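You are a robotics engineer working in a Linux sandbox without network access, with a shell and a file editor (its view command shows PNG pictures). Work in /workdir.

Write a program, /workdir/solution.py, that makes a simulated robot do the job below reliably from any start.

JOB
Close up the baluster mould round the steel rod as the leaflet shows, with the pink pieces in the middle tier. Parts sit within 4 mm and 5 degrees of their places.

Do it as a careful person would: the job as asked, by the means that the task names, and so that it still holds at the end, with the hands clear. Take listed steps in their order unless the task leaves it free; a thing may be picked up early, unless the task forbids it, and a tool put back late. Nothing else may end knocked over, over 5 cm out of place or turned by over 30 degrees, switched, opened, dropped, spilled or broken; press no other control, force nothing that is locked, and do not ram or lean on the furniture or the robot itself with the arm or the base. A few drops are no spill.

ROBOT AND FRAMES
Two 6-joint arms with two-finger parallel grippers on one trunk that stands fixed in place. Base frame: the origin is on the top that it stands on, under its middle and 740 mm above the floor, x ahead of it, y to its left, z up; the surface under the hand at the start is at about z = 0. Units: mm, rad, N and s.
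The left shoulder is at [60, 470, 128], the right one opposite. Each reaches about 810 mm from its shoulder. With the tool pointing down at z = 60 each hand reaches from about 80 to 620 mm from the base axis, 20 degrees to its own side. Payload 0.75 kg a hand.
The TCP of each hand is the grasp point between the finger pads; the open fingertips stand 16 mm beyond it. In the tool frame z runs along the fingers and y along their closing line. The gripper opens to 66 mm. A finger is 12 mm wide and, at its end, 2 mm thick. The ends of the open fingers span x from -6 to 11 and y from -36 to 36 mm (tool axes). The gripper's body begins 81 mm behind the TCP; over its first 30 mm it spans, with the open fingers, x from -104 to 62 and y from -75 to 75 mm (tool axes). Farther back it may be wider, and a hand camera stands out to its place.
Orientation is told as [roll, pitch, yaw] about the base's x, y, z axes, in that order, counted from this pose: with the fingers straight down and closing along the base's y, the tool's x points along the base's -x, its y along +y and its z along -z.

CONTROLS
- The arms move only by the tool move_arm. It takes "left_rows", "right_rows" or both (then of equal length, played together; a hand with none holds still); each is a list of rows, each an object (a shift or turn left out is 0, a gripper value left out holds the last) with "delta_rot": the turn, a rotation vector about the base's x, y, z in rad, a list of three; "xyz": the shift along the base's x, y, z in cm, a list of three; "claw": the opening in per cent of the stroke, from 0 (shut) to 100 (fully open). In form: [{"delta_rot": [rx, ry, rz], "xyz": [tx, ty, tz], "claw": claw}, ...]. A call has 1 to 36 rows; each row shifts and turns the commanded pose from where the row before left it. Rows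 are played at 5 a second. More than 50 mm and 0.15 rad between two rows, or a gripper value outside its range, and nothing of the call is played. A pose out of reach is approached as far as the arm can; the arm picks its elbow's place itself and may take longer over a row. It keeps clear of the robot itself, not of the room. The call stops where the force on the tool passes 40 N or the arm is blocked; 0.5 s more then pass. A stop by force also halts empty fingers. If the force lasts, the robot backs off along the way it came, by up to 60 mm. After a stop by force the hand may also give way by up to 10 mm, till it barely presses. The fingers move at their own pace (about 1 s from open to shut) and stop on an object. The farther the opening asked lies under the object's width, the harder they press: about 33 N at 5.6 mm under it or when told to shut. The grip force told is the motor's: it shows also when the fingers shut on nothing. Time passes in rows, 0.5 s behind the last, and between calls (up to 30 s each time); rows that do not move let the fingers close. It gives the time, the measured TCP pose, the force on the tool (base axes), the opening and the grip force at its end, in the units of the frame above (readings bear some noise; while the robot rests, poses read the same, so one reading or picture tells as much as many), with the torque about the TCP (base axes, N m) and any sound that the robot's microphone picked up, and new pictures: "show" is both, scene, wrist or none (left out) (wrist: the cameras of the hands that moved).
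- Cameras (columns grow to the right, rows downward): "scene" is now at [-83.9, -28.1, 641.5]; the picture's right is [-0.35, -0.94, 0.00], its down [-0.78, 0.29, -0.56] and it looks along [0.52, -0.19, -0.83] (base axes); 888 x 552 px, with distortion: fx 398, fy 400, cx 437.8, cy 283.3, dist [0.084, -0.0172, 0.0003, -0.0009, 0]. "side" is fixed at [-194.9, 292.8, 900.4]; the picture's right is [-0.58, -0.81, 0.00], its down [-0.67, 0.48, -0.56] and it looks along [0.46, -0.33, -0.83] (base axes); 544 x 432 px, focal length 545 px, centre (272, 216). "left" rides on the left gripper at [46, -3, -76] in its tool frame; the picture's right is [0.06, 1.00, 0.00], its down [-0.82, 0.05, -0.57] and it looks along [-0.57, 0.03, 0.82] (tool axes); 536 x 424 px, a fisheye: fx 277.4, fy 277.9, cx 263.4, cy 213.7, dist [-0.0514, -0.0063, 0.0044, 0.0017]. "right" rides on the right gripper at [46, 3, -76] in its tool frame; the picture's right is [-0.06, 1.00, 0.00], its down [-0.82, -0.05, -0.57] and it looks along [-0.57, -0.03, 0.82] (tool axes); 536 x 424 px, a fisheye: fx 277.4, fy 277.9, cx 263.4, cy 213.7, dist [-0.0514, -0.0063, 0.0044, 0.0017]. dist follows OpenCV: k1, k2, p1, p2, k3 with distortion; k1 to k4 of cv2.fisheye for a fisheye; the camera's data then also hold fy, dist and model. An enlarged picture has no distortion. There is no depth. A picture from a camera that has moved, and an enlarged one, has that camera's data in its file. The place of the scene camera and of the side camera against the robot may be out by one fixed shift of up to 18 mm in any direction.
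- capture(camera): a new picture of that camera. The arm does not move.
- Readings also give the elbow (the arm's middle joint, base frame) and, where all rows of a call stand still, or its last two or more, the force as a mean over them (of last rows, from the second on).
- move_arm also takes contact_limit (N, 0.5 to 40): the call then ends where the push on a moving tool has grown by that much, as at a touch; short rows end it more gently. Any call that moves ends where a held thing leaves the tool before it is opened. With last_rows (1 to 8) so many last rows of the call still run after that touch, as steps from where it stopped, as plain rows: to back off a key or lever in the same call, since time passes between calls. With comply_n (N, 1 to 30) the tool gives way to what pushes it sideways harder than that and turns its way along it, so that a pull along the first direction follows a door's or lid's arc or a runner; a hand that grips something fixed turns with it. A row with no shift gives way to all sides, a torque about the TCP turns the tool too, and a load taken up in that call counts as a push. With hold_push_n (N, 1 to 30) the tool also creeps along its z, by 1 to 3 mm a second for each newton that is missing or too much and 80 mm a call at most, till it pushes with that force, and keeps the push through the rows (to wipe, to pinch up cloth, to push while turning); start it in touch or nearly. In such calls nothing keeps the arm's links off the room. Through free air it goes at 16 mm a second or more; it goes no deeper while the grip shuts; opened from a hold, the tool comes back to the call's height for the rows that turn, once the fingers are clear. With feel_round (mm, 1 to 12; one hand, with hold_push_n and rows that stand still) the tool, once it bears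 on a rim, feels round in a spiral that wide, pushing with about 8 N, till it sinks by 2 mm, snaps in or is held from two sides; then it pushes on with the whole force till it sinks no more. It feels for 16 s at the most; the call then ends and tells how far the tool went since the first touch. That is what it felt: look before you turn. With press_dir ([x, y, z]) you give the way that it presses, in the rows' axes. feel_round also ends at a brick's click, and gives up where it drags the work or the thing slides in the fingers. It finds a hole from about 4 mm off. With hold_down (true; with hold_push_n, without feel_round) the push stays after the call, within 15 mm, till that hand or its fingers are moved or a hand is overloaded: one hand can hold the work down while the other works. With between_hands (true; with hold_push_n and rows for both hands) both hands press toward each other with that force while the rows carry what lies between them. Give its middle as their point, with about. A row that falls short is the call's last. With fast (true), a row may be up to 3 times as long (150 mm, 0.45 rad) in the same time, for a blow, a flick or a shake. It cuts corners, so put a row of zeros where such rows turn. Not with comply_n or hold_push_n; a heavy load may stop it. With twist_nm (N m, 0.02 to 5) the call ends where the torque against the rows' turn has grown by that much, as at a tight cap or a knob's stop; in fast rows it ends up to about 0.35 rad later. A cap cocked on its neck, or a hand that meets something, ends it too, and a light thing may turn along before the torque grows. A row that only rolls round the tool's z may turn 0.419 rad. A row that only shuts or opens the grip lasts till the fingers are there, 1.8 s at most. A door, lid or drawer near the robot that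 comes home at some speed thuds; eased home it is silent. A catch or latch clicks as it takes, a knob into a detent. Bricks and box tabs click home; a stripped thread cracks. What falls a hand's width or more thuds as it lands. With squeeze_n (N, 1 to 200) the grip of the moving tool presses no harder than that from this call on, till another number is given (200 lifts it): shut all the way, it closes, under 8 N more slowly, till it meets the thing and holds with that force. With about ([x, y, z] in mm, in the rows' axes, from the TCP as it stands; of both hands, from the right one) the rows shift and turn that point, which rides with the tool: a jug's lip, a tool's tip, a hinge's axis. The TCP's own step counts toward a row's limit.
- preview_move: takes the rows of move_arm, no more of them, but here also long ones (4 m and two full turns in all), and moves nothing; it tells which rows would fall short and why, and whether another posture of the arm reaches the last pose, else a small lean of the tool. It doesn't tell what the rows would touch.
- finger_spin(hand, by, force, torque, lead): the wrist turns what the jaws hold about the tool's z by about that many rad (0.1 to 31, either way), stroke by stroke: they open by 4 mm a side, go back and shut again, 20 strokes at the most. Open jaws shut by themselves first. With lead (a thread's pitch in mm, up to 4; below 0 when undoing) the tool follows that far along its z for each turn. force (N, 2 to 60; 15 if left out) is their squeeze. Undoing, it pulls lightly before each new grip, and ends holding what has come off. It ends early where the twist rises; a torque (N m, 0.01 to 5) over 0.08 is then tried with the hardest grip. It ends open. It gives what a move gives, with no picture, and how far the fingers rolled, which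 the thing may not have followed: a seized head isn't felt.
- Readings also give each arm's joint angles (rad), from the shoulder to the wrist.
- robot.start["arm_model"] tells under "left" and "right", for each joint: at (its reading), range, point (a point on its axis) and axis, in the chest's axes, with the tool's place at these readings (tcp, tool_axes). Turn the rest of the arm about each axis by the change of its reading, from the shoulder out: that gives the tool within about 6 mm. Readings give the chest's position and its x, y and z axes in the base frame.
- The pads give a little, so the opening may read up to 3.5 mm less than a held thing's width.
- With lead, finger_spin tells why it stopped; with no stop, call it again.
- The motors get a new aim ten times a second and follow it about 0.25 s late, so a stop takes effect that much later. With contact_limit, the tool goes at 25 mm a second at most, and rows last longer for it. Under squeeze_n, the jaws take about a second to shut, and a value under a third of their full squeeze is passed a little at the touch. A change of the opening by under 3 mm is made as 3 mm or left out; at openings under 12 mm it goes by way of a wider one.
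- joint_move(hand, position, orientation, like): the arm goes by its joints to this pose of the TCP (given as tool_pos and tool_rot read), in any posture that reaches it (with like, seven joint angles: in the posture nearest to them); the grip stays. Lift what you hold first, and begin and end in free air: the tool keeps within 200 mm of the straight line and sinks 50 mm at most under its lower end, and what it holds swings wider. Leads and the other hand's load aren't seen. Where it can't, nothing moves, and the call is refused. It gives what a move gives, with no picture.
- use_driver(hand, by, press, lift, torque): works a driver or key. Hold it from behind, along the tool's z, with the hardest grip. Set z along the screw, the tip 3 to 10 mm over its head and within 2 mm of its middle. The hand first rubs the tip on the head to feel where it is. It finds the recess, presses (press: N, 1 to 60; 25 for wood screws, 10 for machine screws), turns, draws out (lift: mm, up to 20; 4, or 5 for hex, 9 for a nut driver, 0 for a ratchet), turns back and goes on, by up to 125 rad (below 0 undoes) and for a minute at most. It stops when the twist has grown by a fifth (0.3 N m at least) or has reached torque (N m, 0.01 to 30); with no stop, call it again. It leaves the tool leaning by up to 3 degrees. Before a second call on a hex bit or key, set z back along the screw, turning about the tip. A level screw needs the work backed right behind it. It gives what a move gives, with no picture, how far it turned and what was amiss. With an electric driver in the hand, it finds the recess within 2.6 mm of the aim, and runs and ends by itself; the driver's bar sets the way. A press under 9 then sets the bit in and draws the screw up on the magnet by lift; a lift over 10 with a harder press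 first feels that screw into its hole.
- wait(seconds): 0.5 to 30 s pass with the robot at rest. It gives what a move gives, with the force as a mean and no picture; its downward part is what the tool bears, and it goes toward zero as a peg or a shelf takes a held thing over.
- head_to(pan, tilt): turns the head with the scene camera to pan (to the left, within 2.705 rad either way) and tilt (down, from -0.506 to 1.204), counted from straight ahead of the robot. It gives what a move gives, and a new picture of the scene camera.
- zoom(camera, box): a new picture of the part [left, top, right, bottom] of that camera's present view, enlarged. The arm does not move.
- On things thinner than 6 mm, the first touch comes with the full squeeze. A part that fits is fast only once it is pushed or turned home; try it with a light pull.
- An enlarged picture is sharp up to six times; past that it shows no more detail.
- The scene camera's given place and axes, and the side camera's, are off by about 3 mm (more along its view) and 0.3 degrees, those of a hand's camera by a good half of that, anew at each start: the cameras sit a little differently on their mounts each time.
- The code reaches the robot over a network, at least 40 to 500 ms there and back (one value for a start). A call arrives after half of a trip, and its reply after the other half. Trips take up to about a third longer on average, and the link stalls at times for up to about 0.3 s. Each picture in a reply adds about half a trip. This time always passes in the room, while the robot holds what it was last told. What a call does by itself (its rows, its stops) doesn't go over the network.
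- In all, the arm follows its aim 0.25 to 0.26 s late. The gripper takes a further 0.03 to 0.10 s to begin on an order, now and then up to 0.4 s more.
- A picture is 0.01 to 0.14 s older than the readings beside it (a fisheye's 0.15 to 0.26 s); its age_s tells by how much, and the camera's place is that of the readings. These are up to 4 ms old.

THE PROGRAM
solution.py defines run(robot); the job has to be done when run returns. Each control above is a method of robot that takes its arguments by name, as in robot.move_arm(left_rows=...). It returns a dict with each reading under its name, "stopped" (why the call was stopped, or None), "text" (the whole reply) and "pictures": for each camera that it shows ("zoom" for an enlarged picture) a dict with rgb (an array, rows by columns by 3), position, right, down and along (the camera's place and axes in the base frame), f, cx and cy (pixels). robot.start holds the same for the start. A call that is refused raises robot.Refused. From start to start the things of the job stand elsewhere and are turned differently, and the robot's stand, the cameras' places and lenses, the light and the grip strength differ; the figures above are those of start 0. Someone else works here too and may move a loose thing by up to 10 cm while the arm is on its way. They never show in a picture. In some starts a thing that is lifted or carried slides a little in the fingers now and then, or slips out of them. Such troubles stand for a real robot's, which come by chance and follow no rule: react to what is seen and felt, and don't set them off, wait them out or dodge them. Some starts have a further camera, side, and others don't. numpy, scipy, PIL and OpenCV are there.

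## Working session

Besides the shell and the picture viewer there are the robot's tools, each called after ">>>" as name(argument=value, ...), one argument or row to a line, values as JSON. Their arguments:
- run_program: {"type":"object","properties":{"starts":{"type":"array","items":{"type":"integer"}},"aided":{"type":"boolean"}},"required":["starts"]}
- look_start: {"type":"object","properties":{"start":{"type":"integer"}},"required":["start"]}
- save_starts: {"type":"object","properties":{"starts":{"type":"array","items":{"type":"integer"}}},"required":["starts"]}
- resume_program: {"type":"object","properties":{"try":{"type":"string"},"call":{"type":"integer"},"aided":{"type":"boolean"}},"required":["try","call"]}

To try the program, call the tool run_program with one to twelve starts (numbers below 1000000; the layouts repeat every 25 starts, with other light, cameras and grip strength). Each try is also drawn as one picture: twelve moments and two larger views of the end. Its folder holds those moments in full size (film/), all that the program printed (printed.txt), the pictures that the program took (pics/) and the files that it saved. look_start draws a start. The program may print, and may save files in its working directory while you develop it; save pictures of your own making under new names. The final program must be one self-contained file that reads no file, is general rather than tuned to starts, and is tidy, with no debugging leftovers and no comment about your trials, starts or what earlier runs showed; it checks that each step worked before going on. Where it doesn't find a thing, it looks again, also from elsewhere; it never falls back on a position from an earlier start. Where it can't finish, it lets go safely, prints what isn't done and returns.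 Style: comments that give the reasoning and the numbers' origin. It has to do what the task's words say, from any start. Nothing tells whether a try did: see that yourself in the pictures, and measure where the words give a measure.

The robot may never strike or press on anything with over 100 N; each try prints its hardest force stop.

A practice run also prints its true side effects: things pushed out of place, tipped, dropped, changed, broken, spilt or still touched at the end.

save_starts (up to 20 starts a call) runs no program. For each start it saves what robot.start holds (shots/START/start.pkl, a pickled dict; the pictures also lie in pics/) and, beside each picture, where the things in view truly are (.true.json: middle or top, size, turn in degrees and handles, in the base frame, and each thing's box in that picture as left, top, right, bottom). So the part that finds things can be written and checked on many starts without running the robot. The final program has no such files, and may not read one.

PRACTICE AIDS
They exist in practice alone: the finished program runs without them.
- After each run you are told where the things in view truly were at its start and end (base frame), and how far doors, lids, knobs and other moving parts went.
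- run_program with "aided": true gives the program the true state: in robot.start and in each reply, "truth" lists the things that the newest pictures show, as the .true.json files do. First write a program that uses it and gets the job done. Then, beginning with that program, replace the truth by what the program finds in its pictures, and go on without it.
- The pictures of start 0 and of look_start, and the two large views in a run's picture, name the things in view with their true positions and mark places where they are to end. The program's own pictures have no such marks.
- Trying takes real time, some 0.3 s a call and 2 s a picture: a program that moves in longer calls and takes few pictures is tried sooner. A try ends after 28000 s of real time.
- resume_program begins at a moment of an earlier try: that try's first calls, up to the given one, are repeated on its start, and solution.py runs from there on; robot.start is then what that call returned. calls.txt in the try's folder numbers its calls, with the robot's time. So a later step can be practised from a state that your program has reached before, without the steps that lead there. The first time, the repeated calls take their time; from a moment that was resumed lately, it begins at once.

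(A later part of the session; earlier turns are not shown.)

```bash
cd /workdir && cat build.sh && wc -l dev/*.py && cat dev/g_job.py
```

```text
#!/bin/sh
# build.sh [extra dev files]: with no arguments, the clean program
cd /workdir; cat dev/[a-z]_*.py "$@" > solution.py; python3 -c "import ast;ast.parse(open('solution.py').read())"; wc -l solution.py
    79 dev/a_base.py
   222 dev/b_shapes.py
   368 dev/c_vision.py
    62 dev/d_kin.py
   213 dev/e_arm.py
   223 dev/f_plan.py
   469 dev/g_job.py
    13 dev/geo.py
   128 dev/hooks.py
    15 dev/layouts.py
    27 dev/m1.py
    13 dev/m2.py
    35 dev/m3.py
    18 dev/m4.py
    20 dev/m5.py
    10 dev/m6.py
    20 dev/m7.py
    23 dev/m8.py
    71 dev/m9.py
    23 dev/tools.py
    41 dev/x1.py
    56 dev/x2.py
    36 dev/x3.py
    12 dev/x4.py
  2197 total
# ----------------------------------------------------------------------------- the job
# The leaflet's steps: the part, the height of its foot, its turn against the base, and how deep it goes into its fit.
Step = namedtuple("Step", "name shape height turn depth")
STEPS = [Step("rod", ROD, 10, 0, 20),
         Step("far half of tier 1", WHITE, 30, 0, 7), Step("near half of tier 1", WHITE, 30, np.pi, 7),
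         Step("lower frame", FRAME, 72, 0, 8),
         Step("far half of tier 2", PINK, 80, 0, 7), Step("near half of tier 2", PINK, 80, np.pi, 7),
         Step("upper frame", FRAME, 122, 0, 8),
         Step("far half of tier 3", WHITE, 130, 0, 7), Step("near half of tier 3", WHITE, 130, np.pi, 7),
         Step("top plate", PLATE, 172, 0, 8), Step("spout", SPOUT, 181.5, 0, 10)]
NAMES = {HOLDER: "rod holder", WHITE: "white half", PINK: "pink half", FRAME: "frame", PLATE: "top plate", SPOUT: "spout"}
PERIOD = {WHITE: 360, PINK: 360, FRAME: 180, PLATE: 180, BASE: 180, HOLDER: 90, SPOUT: 1}
ROUND = (ROD, SPOUT)
OVER_ROD = (FRAME, PLATE, SPOUT)
PARKED = np.array([0, -0.15, 1.57, 0, 1.72, 0])  # drawn in, fingers down, outside the scene camera's view of the parts
STILL = np.eye(4)
# A tier's second half goes in tipped back on the rear edge of its foot, which leaves room for a finger between it
# and its mate. At 12 degrees its shoulder just meets the rim. Let go, it rocks forward into its place.
TIPPED = nudged(STILL, np.array([0, -0.8, 0, -np.radians(12), 0, 0]), np.array([0, 38.4, 0]))


def poise(step):
    return TIPPED if step.turn else STILL


def on_table(point, margin):
    return -margin < point[0] < 720 + margin and abs(point[1]) < 720 + margin


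def stances(shape):
    return [flat(0, 0, 0, np.radians(angle)) for angle in range(0, PERIOD[shape], 10)]


def leeway(shape, shift, tilt, turn):
    """`spread` for an upright part: a round one shows no turn, so none is sought."""
    return spread(shift, (tilt, tilt, 0.01 if shape in ROUND else turn))


def corners(shape):
    """The points at a part's foot that have to go into its fit."""
    if shape in ROUND:
        return np.zeros((1, 3))
    return lattice((-46, 0 if shape in (WHITE, PINK) else -40, 0), (46, 40, 0), 999)


def misfit(shape, T, seat):
    """How far a part's corners are from their places: the most sideways, the lowest and the highest above them."""
    off = apply(T, corners(shape)) - apply(seat, corners(shape))
    return radius_of(off).max(), off[:, 2].min(), off[:, 2].max()


def merit_of(fits):
    weights = np.sqrt([fit.count for fit in fits])
    return weights @ [fit.support for fit in fits] / max(1 + weights.sum(), 12)


class Job:
    def __init__(self, robot):
        self.head = Head(robot)
        self.arms = [Arm(robot, "left"), Arm(robot, "right")]
        self.others, self.loose, self.stack = [], [], []
        self.plan = None

    @property
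    def things(self):
        return self.others + self.loose + self.stack

    @property
    def steps_left(self):
        return STEPS[max(len(self.stack) - 1, 0):]

    def besides(self, part):
        return [thing for thing in self.things if thing is not part]

    def seat(self, step):
        return self.stack[0].T @ flat(0, 0, step.height, step.turn)

    # ------------------------------------------------------------------------- finding
    def find(self, view, shape, count, sigma=spread((6, 6, 0.6), (0.3, 0.3, 6))):
        """Up to `count` parts of a kind that aren't known yet, each borne out by an enlarged picture."""
        found, tried = [], []
        known = [thing for thing in self.things if thing.shape is shape]
        for _, T in sightings(view, shape, stances(shape), on_table, bodies(known)):
            middle = apply(T, shape.middle)
            if any(norm(middle - apply(F, shape.middle)) < 45 for F in found + [thing.T for thing in known]):
                continue
            if any(norm(between(T, old)[3:]) < 0.6 and norm(middle - apply(old, shape.middle)) < 30 for old in tried):
                continue
            tried.append(T)
            fit = search(self.head.close((shape, T)), shape, T, sigma, bodies(self.things))[0]
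            if fit.good():
                found.append(fit.T)
            if len(found) == count or len(tried) > count + 7:
                break
        return found

    def outlooks(self):
        """Wide pictures: the usual one, then with the head turned to either side and toward the robot's own foot."""
        pan, tilt = self.head.home
        for angles in ((pan, tilt), (pan + 0.5, tilt), (pan - 0.5, tilt), (pan, 1.2)):
            yield self.head.wide(angles)

    def survey(self):
        """Find the base, which is screwed down level and so tells the scene camera's error, then all the rest."""
        for arm in self.arms:  # up first: the hands start only a little above the rod
            arm.sweep([arm.q + [0, -0.2, 0.08, 0, 0.1, 0], np.r_[arm.q[0], PARKED[1:]], PARKED])
        for view in self.outlooks():
            found = self.find(view, BASE, 1, spread(10, (1, 1, 6)))
            if found:
                break
        else:
            raise Unfinished("the base isn't found")
        T = found[0]
        self.head.settle(flat(T[0, 3], T[1, 3], 0, yaw_of(T)) @ inv(T))
        self.stack.append(Part("base", BASE, flat(T[0, 3], T[1, 3], 0, wrap(yaw_of(T), np.pi) % -np.pi)))
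        leans = [flat(0, 0, 0, np.radians(angle)) @ pose(rotation=rot([-0.47, 0, 0])) for angle in range(-120, -59, 5)]
        self.others += [Part("leaflet", LEAFLET, T) for _, T in sightings(self.head.last, LEAFLET, leans, on_table)[:1]]
        self.take_stock()

    def missing(self, shape):
        needed = 1 if shape is HOLDER else sum(step.shape is shape for step in self.steps_left)
        return needed - sum(thing.shape is shape for thing in self.others + self.loose)

    def still_there(self, part):
        """Whether an enlarged picture bears out a part's pose, or shows too little of it to tell."""
        if any(part is arm.load for arm in self.arms):
            return True
        self.head.face(part)
        hidden = bodies(self.besides(part)) + [body for arm in self.arms for body in arm.bodies()]
        fit = polish(self.head.close((part.shape, part.T)), part.shape, part.T,
                     leeway(part.shape, (1, 1, 0.3), 0.3, 1), hidden)
        return fit.good(0.55) or fit.count < 60

    def trace(self, part):
        """Look for a part round its last place, and round the next seat, where it may have fallen or hang askew."""
        if any(part is arm.load for arm in self.arms):
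            return True
        hidden, last = bodies(self.besides(part)), part.T
        if self.still_there(part) and not self.near_seat(part):
            return True
        guesses = [last] + [self.seat(step) @ turn for step in self.steps_left[:1] if step.shape is part.shape
                            for turn in HANDLING[step.shape].alike[:1]]
        for guess in guesses:
            part.T = guess
            self.head.face(part)
            fit = search(self.head.close((part.shape, guess)), part.shape, guess, leeway(part.shape, 4, 4, 4), hidden)[0]
            if fit.good(0.66):
                part.T = fit.T
                return True
        return False

    def take_stock(self):
        """With the arms parked: keep the things that are still in their places, and look for the rest."""
        self.others = [thing for thing in self.others if thing.shape is LEAFLET or self.still_there(thing)]
        self.loose = list(filter(self.trace, self.loose))
        while len(self.stack) > 1 and not self.still_there(self.stack[-1]):
            self.stack.pop()
        for view in self.outlooks():
            for shape, name in NAMES.items():
                if self.missing(shape):
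                    found = [Part(name, shape, T) for T in self.find(view, shape, self.missing(shape))]
                    (self.others if shape is HOLDER else self.loose).extend(found)
            if not any(map(self.missing, NAMES)):
                break
        if self.missing(ROD):
            self.loose += [Part("rod", ROD, thing.T @ pose((0, 0, 6))) for thing in self.others if thing.shape is HOLDER]

    # ------------------------------------------------------------------------- measuring
    def settle(self, arm, wrist, scene, free, marks, of_part=STILL, of_hand=STILL):
        """Fit some parts and the hand to both cameras at once, after a first move of the first part and the hand.

        `free` maps each part to its leeway. The scene camera sees these parts in the room; the hand's camera sees
        them, and the `marks`, from the hand. Returns the merit, the first part's own merit, the poses and the hand.
        """
        part = next(iter(free))
        hand, view = of_hand @ arm.true, wrist.moved(of_hand)
        poses = {thing: of_part @ thing.T if thing is part else thing.T for thing in self.things}
        sights = []
        for thing in [*free, *marks]:
            around = [(other.shape, T) for other, T in poses.items() if other is not thing]
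            signs = [int(thing is other) for other in free]
            sights.append((view, thing.shape, poses[thing], around + [(Hand(arm.opening, ()), hand)], signs + [-1]))
            if thing in free:
                sights.append((scene, thing.shape, poses[thing], around + arm.bodies(hand, arm.opening), signs + [0]))
        moves, fits = refine(sights, apply(poses[part], part.shape.middle), np.concatenate([*free.values(), spread(3, 1)]))
        found = {thing: move @ poses[thing] for thing, move in zip(free, moves)}
        return merit_of(fits), merit_of(fits[:2]), found, moves[-1] @ hand

    def hand_moves(self, arm, wrist, mark, sigma):
        """Moves of the hand that would explain where its camera sees a mark."""
        hidden = bodies(self.besides(mark)) + [(Hand(arm.opening, ()), arm.true)]
        return [mark.T @ inv(fit.T) for fit in search(wrist, mark.shape, mark.T, sigma, hidden, arm.true[:3, 3])]

    def sight_loose(self, arm, part, rough, play=None, marks=None):
        """Measure a part that isn't held, and the hand against it and its neighbours."""
        wrist, scene = arm.look(), self.head.close((part.shape, part.T))
        if marks is None:
            marks = [thing for thing in self.besides(part) if thing.shape not in (ROD, LEAFLET)]
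            marks = sorted(marks, key=lambda thing: norm(thing.middle - part.middle))[:2]
        if play is None:
            play = leeway(ROD, 0.5, 0.7, 0) if part.shape is ROD else leeway(part.shape, (1, 1, 0.3), 0.1, 1)
        free = {part: play}
        best = self.settle(arm, wrist, scene, free, marks)
        if rough or best[1] < 0.75:
            hidden = bodies(self.besides(part)) + arm.bodies()
            moved = search(scene, part.shape, part.T, 3 * play, hidden)[0].T @ inv(part.T)
            moves = [STILL]
            for mark in [part] * (part.shape is not ROD) + marks[:1]:
                moves += self.hand_moves(arm, wrist, mark, spread(9, 2.5) if rough else spread(4, 1.2))[:2]
            for move in moves:
                best = max(best, self.settle(arm, wrist, scene, free, marks, moved, move),
                           self.settle(arm, wrist, scene, free, marks, STILL, move), key=first)
        _, merit, found, hand = best
        if merit < (0.4 if part.shape is ROD else 0.58):
            raise Setback(f"the {part.name} isn't where it should be")
        part.T = found[part]
        arm.is_at(hand)

    def sight_held(self, arm, rough, near=(), marks=()):
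        """Measure the part in the fingers, in the room and in the hand, together with the `near` parts of the stack."""
        wrist, part, shape = arm.look(), arm.load, arm.load.shape
        scene = self.head.close(*bodies([part] if rough else [part, *near]))
        free = {part: leeway(shape, 3, 3, 3), **{thing: leeway(thing.shape, (0.7, 0.7, 0.2), 0.3, 0.6) for thing in near}}
        best = self.settle(arm, wrist, scene, free, marks)
        if rough or min(best[:2]) < 0.75:
            fingers = [(Hand(arm.opening, ()), arm.true)]
            slid = search(wrist, shape, part.T, leeway(shape, 3, 4, 4), fingers, arm.true[:3, 3])[0].T @ inv(part.T)
            sigma = spread(7, 2) if rough else spread(2.5, 0.8)
            hidden = bodies(self.besides(part)) + arm.bodies()
            moves = [STILL, search(scene, shape, slid @ part.T, sigma, hidden)[0].T @ inv(slid @ part.T)]
            moves += [self.hand_moves(arm, wrist, mark, sigma)[0] for mark in [*near, *marks][:1]]
            for move in moves:
                best = max(best, self.settle(arm, wrist, scene, free, marks, move @ slid, move), key=first)
        _, merit, found, hand = best
        if merit < 0.5:
            raise Setback(f"the {part.name} isn't seen in the fingers")
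        for thing, T in found.items():
            thing.T = T
        arm.held = inv(hand) @ part.T
        arm.is_at(hand)

    # ------------------------------------------------------------------------- moving
    def travel(self, arm, goal, gap=None):
        points = hand_points(max(arm.opening, gap or 0), arm.load and arm.load.shape, arm.held)
        arm.sweep(route(arm, arm.q, goal, Room(self.besides(arm.load)), points), gap)

    def park(self, arm):
        if abs(arm.q - PARKED).max() > 0.15:
            self.travel(arm, PARKED)

    def pick(self, plan):
        arm, part, way = plan.arm, plan.part, HANDLING[plan.part.shape]
        part.T = plan.start
        self.head.face(part)
        self.travel(arm, arm.joints(part.T @ plan.grasp @ pose((0, 0, -STANDOFF))), way.gap)
        self.sight_loose(arm, part, True)
        arm.move(part.T @ plan.grasp @ pose((0, 0, -32)), 2.5, tries=2)
        self.sight_loose(arm, part, False)
        arm.move(part.T @ plan.grasp, 1.5, pace=10)
        self.sight_loose(arm, part, False)
        if arm.miss(part.T @ plan.grasp)[0] > 1.8:
            arm.move(part.T @ plan.grasp, 1.3)
        arm.grip(0)
        if not way.width[0] < arm.opening < way.width[1]:
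            shut = arm.opening
            arm.grip(way.gap)
            raise Setback(f"the fingers shut to {shut} mm on the {part.name}")
        arm.load, arm.held, arm.width = part, inv(arm.true) @ part.T, arm.opening
        arm.friction.unsettle(0.004)
        arm.move(shifted(arm.true, UP * way.lift), 6, pace=8)
        self.sight_held(arm, False)

    def release(self, arm, wider=9):
        arm.relax()
        arm.load = None
        arm.grip(arm.opening + wider)
        arm.friction.unsettle(0.004)
        arm.move(arm.true @ pose((0, 0, -50)), 8, pace=6, tries=1)

    def put_back(self, plan):
        """Set the held part down where it was taken from."""
        arm = plan.arm
        self.travel(arm, arm.joints(shifted(plan.start, UP * 40) @ inv(arm.held)))
        self.sight_held(arm, True)
        arm.move(shifted(plan.start, UP * 6) @ inv(arm.held), 2)
        arm.follow(arm.line(shifted(plan.start, -2 * UP) @ inv(arm.held), 3), learn=False)
        self.release(arm)

    def regroup(self):
        """Get both hands out of the way, with whatever they hold, and see how things stand."""
        for arm in self.arms:
            fingers = apply(arm.true, Hand(arm.opening).finger_points())
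            if not arm.load and Room(self.things).gaps(fingers).min() < 15:
                arm.move(arm.true @ pose((0, 0, -45)), 8, pace=8, tries=1)
            self.park(arm)
        self.take_stock()

    def rehearse(self, plan, step):
        """Whether there is a clear way to the part and on into its seat, all within the arm's reach."""
        arm, way = plan.arm, HANDLING[step.shape]
        taken, held = plan.start @ plan.grasp, poise(step) @ plan.turn @ plan.grasp
        poses = (taken @ pose((0, 0, -STANDOFF)), taken @ pose((0, 0, 6)), shifted(taken, UP * way.lift),
                 self.seat(step) @ pose(plan.entry) @ held, self.seat(step) @ pose((0, 0, -6)) @ held)
        standoff, grasp, lifted, entry, seated = map(arm.joints, poses)
        try:
            there = route(arm, arm.q, standoff, Room(self.things), hand_points(way.gap))
            loaded = hand_points(way.width[1], step.shape, inv(plan.grasp))
            onward = route(arm, lifted, entry, Room(self.besides(plan.part)), loaded)
        except Setback:
            return False
        return arm.can_follow(there + [grasp, lifted] + onward + [seated])

    def choose(self, step, failed):
        """The cheapest plan that can be done. One that is like a failed one costs more."""
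        def cost(plan):
            return plan.cost + 0.6 * sum(old.arm is plan.arm and norm(between(old.grasp, plan.grasp)[3:]) < 0.5
                                         for old in failed)

        parts = [part for part in self.loose if part.shape is step.shape]
        place = apply(self.seat(step), step.shape.middle)
        parts = [part for part in parts if norm(part.middle - place) < 45] or parts  # one that hangs in the seat first
        if not parts:
            raise Setback("it isn't found")
        options = plans(self.arms, parts, self.seat(step) @ poise(step), self.things, self.head.last.eye,
                        self.stack[-1:] if step.turn else ())
        for plan in sorted(options, key=cost)[:30]:
            if self.rehearse(plan, step):
                return plan
        raise Setback("no arm can take it")

    def attempt(self, failed):
        """The next step of the leaflet. After a setback a grip gets a second try; then the part is taken anew."""
        if failed or not all(map(self.still_there, self.loose)):
            self.regroup()
        if not self.steps_left:
            return
        step, plan = self.steps_left[0], self.plan
        if plan and plan.arm.load and (sum(old is plan for old in failed) > 1 or plan.part.shape is not step.shape):
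            self.put_back(plan)
        if not (plan and plan.arm.load):
            plan = self.plan = self.choose(step, [old for old in failed if old])
            for arm in self.arms:
                if arm is not plan.arm:
                    self.park(arm)
            self.pick(plan)
        Fitting(self, plan, step).carry_out()

    def build(self):
        failed = []
        for _ in range(4 * len(STEPS)):
            if not self.steps_left or len(failed) == 7:
                return
            try:
                self.attempt(failed)
                self.plan, failed = None, []
            except Setback as why:
                print(f"{self.steps_left[0].name}: {why}")
                failed.append(self.plan)


class Fitting:
    """Bringing a held part into its seat on the stack."""

    def __init__(self, job, plan, step):
        self.job, self.plan, self.step = job, plan, step
        self.arm, self.part, self.shape = plan.arm, plan.part, step.shape
        self.turn = poise(step) @ plan.turn
        built = list(zip(job.stack[2:], STEPS[1:]))
        level = max([done.height for _, done in built if done.height < step.height], default=0)
        self.under = [part for part, done in built if done.height == level]
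        self.near = self.under + [part for part, done in built if done.height == step.height]
        self.marks = [part for part in job.stack[::-1] if part.shape in (BASE, FRAME) and part not in self.near]

    def seat(self):
        """The seat on the parts below as they really lie: every fit has 1 mm of play each way."""
        base = self.job.stack[0].T
        below = [part.T for part in self.under] or [base]
        x, y, _ = np.mean([T[:3, 3] for T in below], 0)
        yaw = yaw_of(base) + np.mean([wrap(yaw_of(T) - yaw_of(base), np.pi) for T in below]) * (self.shape not in ROUND)
        return flat(x, y, self.step.height, yaw + self.step.turn)

    def hand(self, seat, shift):
        """The hand's pose that has the part at this shift from a seat."""
        return seat @ pose(shift) @ self.turn @ inv(self.arm.held)

    def foot(self):
        return apply(self.arm.held, corners(self.shape).mean(0))

    def misfit(self):
        return misfit(self.shape, self.arm.true @ self.arm.held, self.seat() @ self.turn)

    def look(self, rough=False):
        self.job.sight_held(self.arm, rough, self.near, self.marks)

    def hover(self):
        """Get the part just above its rim, near enough for the chamfers and the sway to catch it."""
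        above = (0, 2 * (self.shape in (WHITE, PINK)), self.step.depth + 6)  # a half stays shy of its mate
        for _ in range(4):
            self.arm.move(self.hand(self.seat(), above), 1.8, pace=12, point=self.foot())
            self.look()
            if self.arm.miss(self.hand(self.seat(), above), self.foot())[0] < 3:
                break

    def lower(self, sway):
        """Work the part down. The chamfers are too rough to steer it, but act as a ratchet while it circles.

        Each round aims only 4.5 mm below where the part is, which presses with some 3 N: more would twist it in
        the fingers and make the soft arm skid.
        """
        arm, depth, bias, stalls = self.arm, self.step.depth, np.zeros(3), 0
        while stalls < 2:
            _, low, high = self.misfit()
            height = (low + high) / 2
            inside = height < depth - 3.5
            seat = blend(self.seat(), self.job.seat(self.step), 0.5 * inside)
            level = -2.5 if inside else min(height - 4.5, depth - 2)
            arm.wriggle(self.hand(seat, bias + UP * level), sway * (0.6 if inside else 1), self.foot())
            there = apply(inv(seat) @ arm.true, self.foot()) - apply(self.turn, corners(self.shape).mean(0))
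            if inside:
                return
            bias = np.clip(bias - 0.5 * there * [1, 1, 0], -2, 2)
            stalls += there[2] > height - 1

    def is_in(self):
        """All corners are well past the chamfers, so that the part would slide home by itself."""
        return self.misfit()[2] < max(3.5, self.step.depth - 10) and tilt_of(inv(self.seat() @ self.turn) @ self.part.T) < 3.5

    def is_home(self):
        """Look at the part once it is let go."""
        seat = self.seat() @ self.plan.turn
        self.part.T = seat
        self.job.sight_loose(self.arm, self.part, False, leeway(self.shape, 1.3, 2, 1.2), (self.near + self.marks)[:3])
        sideways, _, high = misfit(self.shape, self.part.T, seat)
        return sideways < 3.5 and high < 2.5 and tilt_of(self.part.T) < 3.5

    def carry_out(self):
        job, arm, part = self.job, self.arm, self.part
        job.head.face(job.stack[0])
        job.travel(arm, arm.joints(self.hand(self.seat(), self.plan.entry)))
        self.look(rough=True)
        if arm.miss(self.hand(self.seat(), self.plan.entry), self.foot())[0] > (4 if part.shape in OVER_ROD else 12):
            arm.move(self.hand(self.seat(), self.plan.entry), 3, point=self.foot(), tries=2)
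        for attempt in range(8):
            if attempt % 2 == 0:
                self.hover()
            self.lower(HANDLING[self.shape].sway * (1 + 0.15 * attempt))
            self.look()
            if self.is_in():
                break
        else:
            self.hover()
            arm.move(self.hand(self.seat(), self.plan.entry), 8, pace=10, tries=1)
            raise Setback("it doesn't go into its seat")
        job.release(arm, 5 if self.step.turn else 9)
        if not self.is_home():
            raise Setback("it doesn't lie in its seat")
        job.loose.remove(part)
        job.stack.append(part)


def run(robot):
    job = Job(robot)
    try:
        job.survey()
        job.build()
    except Unfinished as why:
        print("not done:", why)
    for arm in job.arms:
        job.park(arm)
```

```bash
cd /workdir && cat dev/e_arm.py
```

```text
class Unfinished(Exception):
    """A step that can't be done."""


class Setback(Exception):
    """Something went wrong that a fresh look and another try may mend."""


def claw(gap):
    return float(np.clip(gap / 0.66, 0, 100))


def rows_through(poses):
    steps = [between(a, b) for a, b in zip(poses, poses[1:])]
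    return [{"xyz": (step[:3] / 10).tolist(), "delta_rot": step[3:].tolist()} for step in steps]


def sag(q):
    """What shoulder and elbow must be led by (rad) to bear the arm's weight; a fit to commands and readings."""
    upper, fore = np.sin(q[1]), np.sin(q[1] + q[2])
    return np.array([0, -14 * upper - 9 * fore, -8 * fore, 0, 0, 0]) * 1e-3


class Friction:
    """How far each joint trails its command beyond its sag: `middle` plus or minus `half`, by the way it last slid.

    Both drift with posture and load, so a small Kalman filter per joint follows them.
    """

    HALF = np.array([2.5, 15, 6, 1.5, 2, 1]) * 1e-3  # rad, from slow steps to and fro
    NOISE = np.array([1.5, 2, 2.2, 3, 2.5, 3.5]) * 1e-3

    def __init__(self):
        self.state = np.c_[np.zeros(6), self.HALF]
        self.doubt = np.array([np.diag([0.008, 0.35 * h]) ** 2 for h in self.HALF])

    def lead(self, way):
        return self.state[:, 0] + way * self.state[:, 1]

    def unsettle(self, middle, half=0.0):
        self.doubt[:, 0, 0] += np.square(middle)
        self.doubt[:, 1, 1] += np.square(half * self.HALF)

    def learn(self, way, lag, travel):
        self.unsettle(0.0008 + 0.02 * np.minimum(travel, 0.3), 0.04 + 0.5 * np.minimum(travel, 0.3))
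        for j in np.flatnonzero(way):
            h = np.array([1.0, way[j]])
            gain = self.doubt[j] @ h / (h @ self.doubt[j] @ h + self.NOISE[j] ** 2)
            self.state[j] += gain * np.clip(lag[j] - h @ self.state[j], -0.025, 0.025)  # more is an obstacle
            self.doubt[j] -= np.outer(gain, h @ self.doubt[j])
        self.state[:, 1] = np.clip(self.state[:, 1], 0.2 * self.HALF, 2.2 * self.HALF)


class Arm:
    """One arm. `read` is the tool's pose by the motors, `true` the same corrected by the last pictures."""

    def __init__(self, robot, side):
        self.robot, self.side = robot, side
        self.chain = Chain(robot.start, side)
        self.friction = Friction()
        self.load = None  # the part in the fingers
        self.held, self.width = np.eye(4), 0  # its pose in the tool frame, and the opening when it was gripped
        self.error = np.zeros(6)
        self.note(robot.start)
        self.command = self.chain.forward(self.q + sag(self.q))
        self.grey = table_grey(robot.start["pictures"][side]["rgb"])

    def note(self, reply):
        turn = Rotation.from_euler("xyz", reply[self.side + "_tool_rot"]).as_matrix()
        self.read = pose(reply[self.side + "_tool_pos"], turn @ FINGERS_DOWN)
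        self.q = self.chain.inverse(self.read)
        self.opening = reply[self.side + "_opening"]
        self.reply = reply

    @property
    def true(self):
        return self.corrected(self.read)

    def corrected(self, read):
        return nudged(read, self.error, read[:3, 3])

    def to_read(self, true):
        return nudged(true, -self.error, true[:3, 3])

    def is_at(self, true):
        self.error = between(self.read, true)

    def play(self, commands, gap=None):
        """Send the commanded joint angles as rows; a step too long for one row is split."""
        poses = [self.command]
        for goal in map(self.chain.forward, commands):
            last, step = poses[-1], between(poses[-1], goal)
            count = int(max(norm(step[:3]) / 48, norm(step[3:]) / 0.145)) + 1
            poses += [blend(last, goal, (k + 1) / count) for k in range(count)]
        for at in range(0, len(poses) - 1, 36):
            rows = rows_through(poses[at:at + 37])
            if gap is not None:
                rows[0]["claw"] = claw(gap)
            self.command = poses[at + len(rows)]
            self.send(rows)

    def can_follow(self, postures):
        """Ask the robot, which also knows where the arm would meet its own body."""
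        legs = zip([self.q] + postures, postures)
        path = np.concatenate([np.linspace(a, b, 36 // len(postures) + 1)[1:] for a, b in legs])
        rows = rows_through([self.command] + [self.chain.forward(q) for q in path])
        try:
            return "fall short" not in self.robot.preview_move(**{self.side + "_rows": rows})["text"]
        except self.robot.Refused:  # over two full turns in all
            return False

    def send(self, rows, **options):
        """One call. A stop, a row out of reach or fingers that have shut on their part end what was planned."""
        reply = self.robot.move_arm(**{self.side + "_rows": rows}, **options)
        self.note(reply)
        short = "out of reach" in reply["text"]
        if reply["stopped"] or short:  # the robot then counts on from where the arm is
            self.command = self.read if reply["stopped"] else self.chain.forward(self.led(self.q, 0))
        if self.load:
            self.load.T = self.true @ self.held
            if self.opening < 0.7 * self.width:
                self.load = None
                raise Setback("it left the fingers")
        if reply["stopped"] or short:
            raise Setback(reply["stopped"] or f"the {self.side} arm can't reach there")
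        return reply

    def led(self, q, way):
        return q + sag(q) + self.friction.lead(way)

    def follow(self, path, gap=None, learn=True):
        """Go through the joint angles of `path`, leading each joint by its sag and friction."""
        began, last, way, commands = self.q, self.q, np.zeros(6), []
        for q in path:
            moving = abs(q - last) > 0.0005
            way = np.where(moving, np.sign(q - last), way)
            last = np.where(moving, q, last)
            commands.append(self.led(q, way))
        peak = commands[-1]
        # A joint left at the edge of its friction band creeps on; nearer the middle it stays put.
        self.play(commands + [peak, peak, self.led(path[-1], 0.3 * way)], gap)
        if learn:
            self.friction.learn(way, peak - sag(self.q) - self.q, abs(self.q - began))

    def joints(self, true, near=np.zeros(6)):
        return self.chain.inverse(self.to_read(true), near)

    def line(self, true, pace):
        """Joint angles along the straight way to a pose, `pace` mm a row."""
        start, path = self.true, [self.q]
        step = between(start, true)
        count = int(max(norm(step[:3]), 250 * norm(step[3:])) / pace) + 1
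        for k in range(count):
            path.append(self.joints(blend(start, true, (k + 1) / count), path[-1]))
        if min(map(self.chain.slack, path[1:])) < min(self.chain.slack(self.q), 0) - 0.02:
            raise Setback(f"the {self.side} arm can't reach there")
        return path[1:]

    def sweep(self, postures, gap=None):
        """Go by the joints through `postures`: 28 mm or 0.13 rad a row, with a pause that keeps each corner."""
        path = [self.q]
        for q in postures:
            step = between(self.chain.forward(path[-1]), self.chain.forward(q))
            count = int(max(norm(step[:3]) / 28, abs(q - path[-1]).max() / 0.13, abs(q - path[-1])[0] / 0.07)) + 1
            path += list(np.linspace(path[-1], q, count + 1)[1:]) + [q]
        self.follow(path[1:], gap)
        if abs(self.q - postures[-1]).max() > 0.15:
            raise Setback(f"the {self.side} arm fell short of its goal")

    def miss(self, true, point=(0, 0, 16)):
        """How far a point of the tool frame (mm) and the tool's turn (degrees) are from a pose."""
        return norm(apply(true, point) - apply(self.true, point)), np.degrees(norm(between(self.true, true)[3:]))

    def move(self, true, within=2.0, pace=20, point=(0, 0, 16), tries=3):
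        """Go straight to a pose, and correct till the readings have `point` that near its goal."""
        for _ in range(tries):
            self.follow(self.line(true, pace))
            shift, turn = self.miss(true, point)
            if shift > 25:  # friction leaves 15 mm at the most
                raise Setback(f"something holds the {self.side} arm back")
            if shift < within and turn < 0.3 + 0.3 * within:
                return

    def wriggle(self, true, sway, point):
        """Go to a pose while `point` circles twice, up to `sway` mm wide. A circle takes 1.6 s, which the arm follows."""
        share = np.arange(1, 19) / 18
        angle = 4.5 * np.pi * share
        circle = sway * np.minimum(1, 5 * np.minimum(share, 1 - share)) * np.array([np.cos(angle), np.sin(angle)])
        path = self.q + np.minimum(1, 1.8 * share)[:, None] * (self.joints(true, self.q) - self.q)
        self.follow(path + circle.T @ self.chain.swaying(self.q, point), learn=False)

    def relax(self):
        """Take the spring out of the joints, so that the hand doesn't jump when it lets go."""
        self.play([self.led(self.q, 0)] * 2)

    def grip(self, gap):
        self.send([{"claw": claw(gap)}, {}])

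    def bodies(self, hand=None, opening=None):
        """The hand at this pose and its forearm, as things that hide others."""
        if hand is None:
            hand, opening = self.true, self.opening
        elbow, wrist = self.chain.links(self.joints(hand))
        turn = Rotation.align_vectors([elbow - wrist], [UP])[0].as_matrix()
        return [(Hand(opening), hand), (Forearm, pose(wrist, turn))]

    def view(self, picture):
        return View(picture, self.true @ inv(self.read), self.grey)

    def look(self):
        return self.view(self.send([{}], show="wrist")["pictures"][self.side])
```

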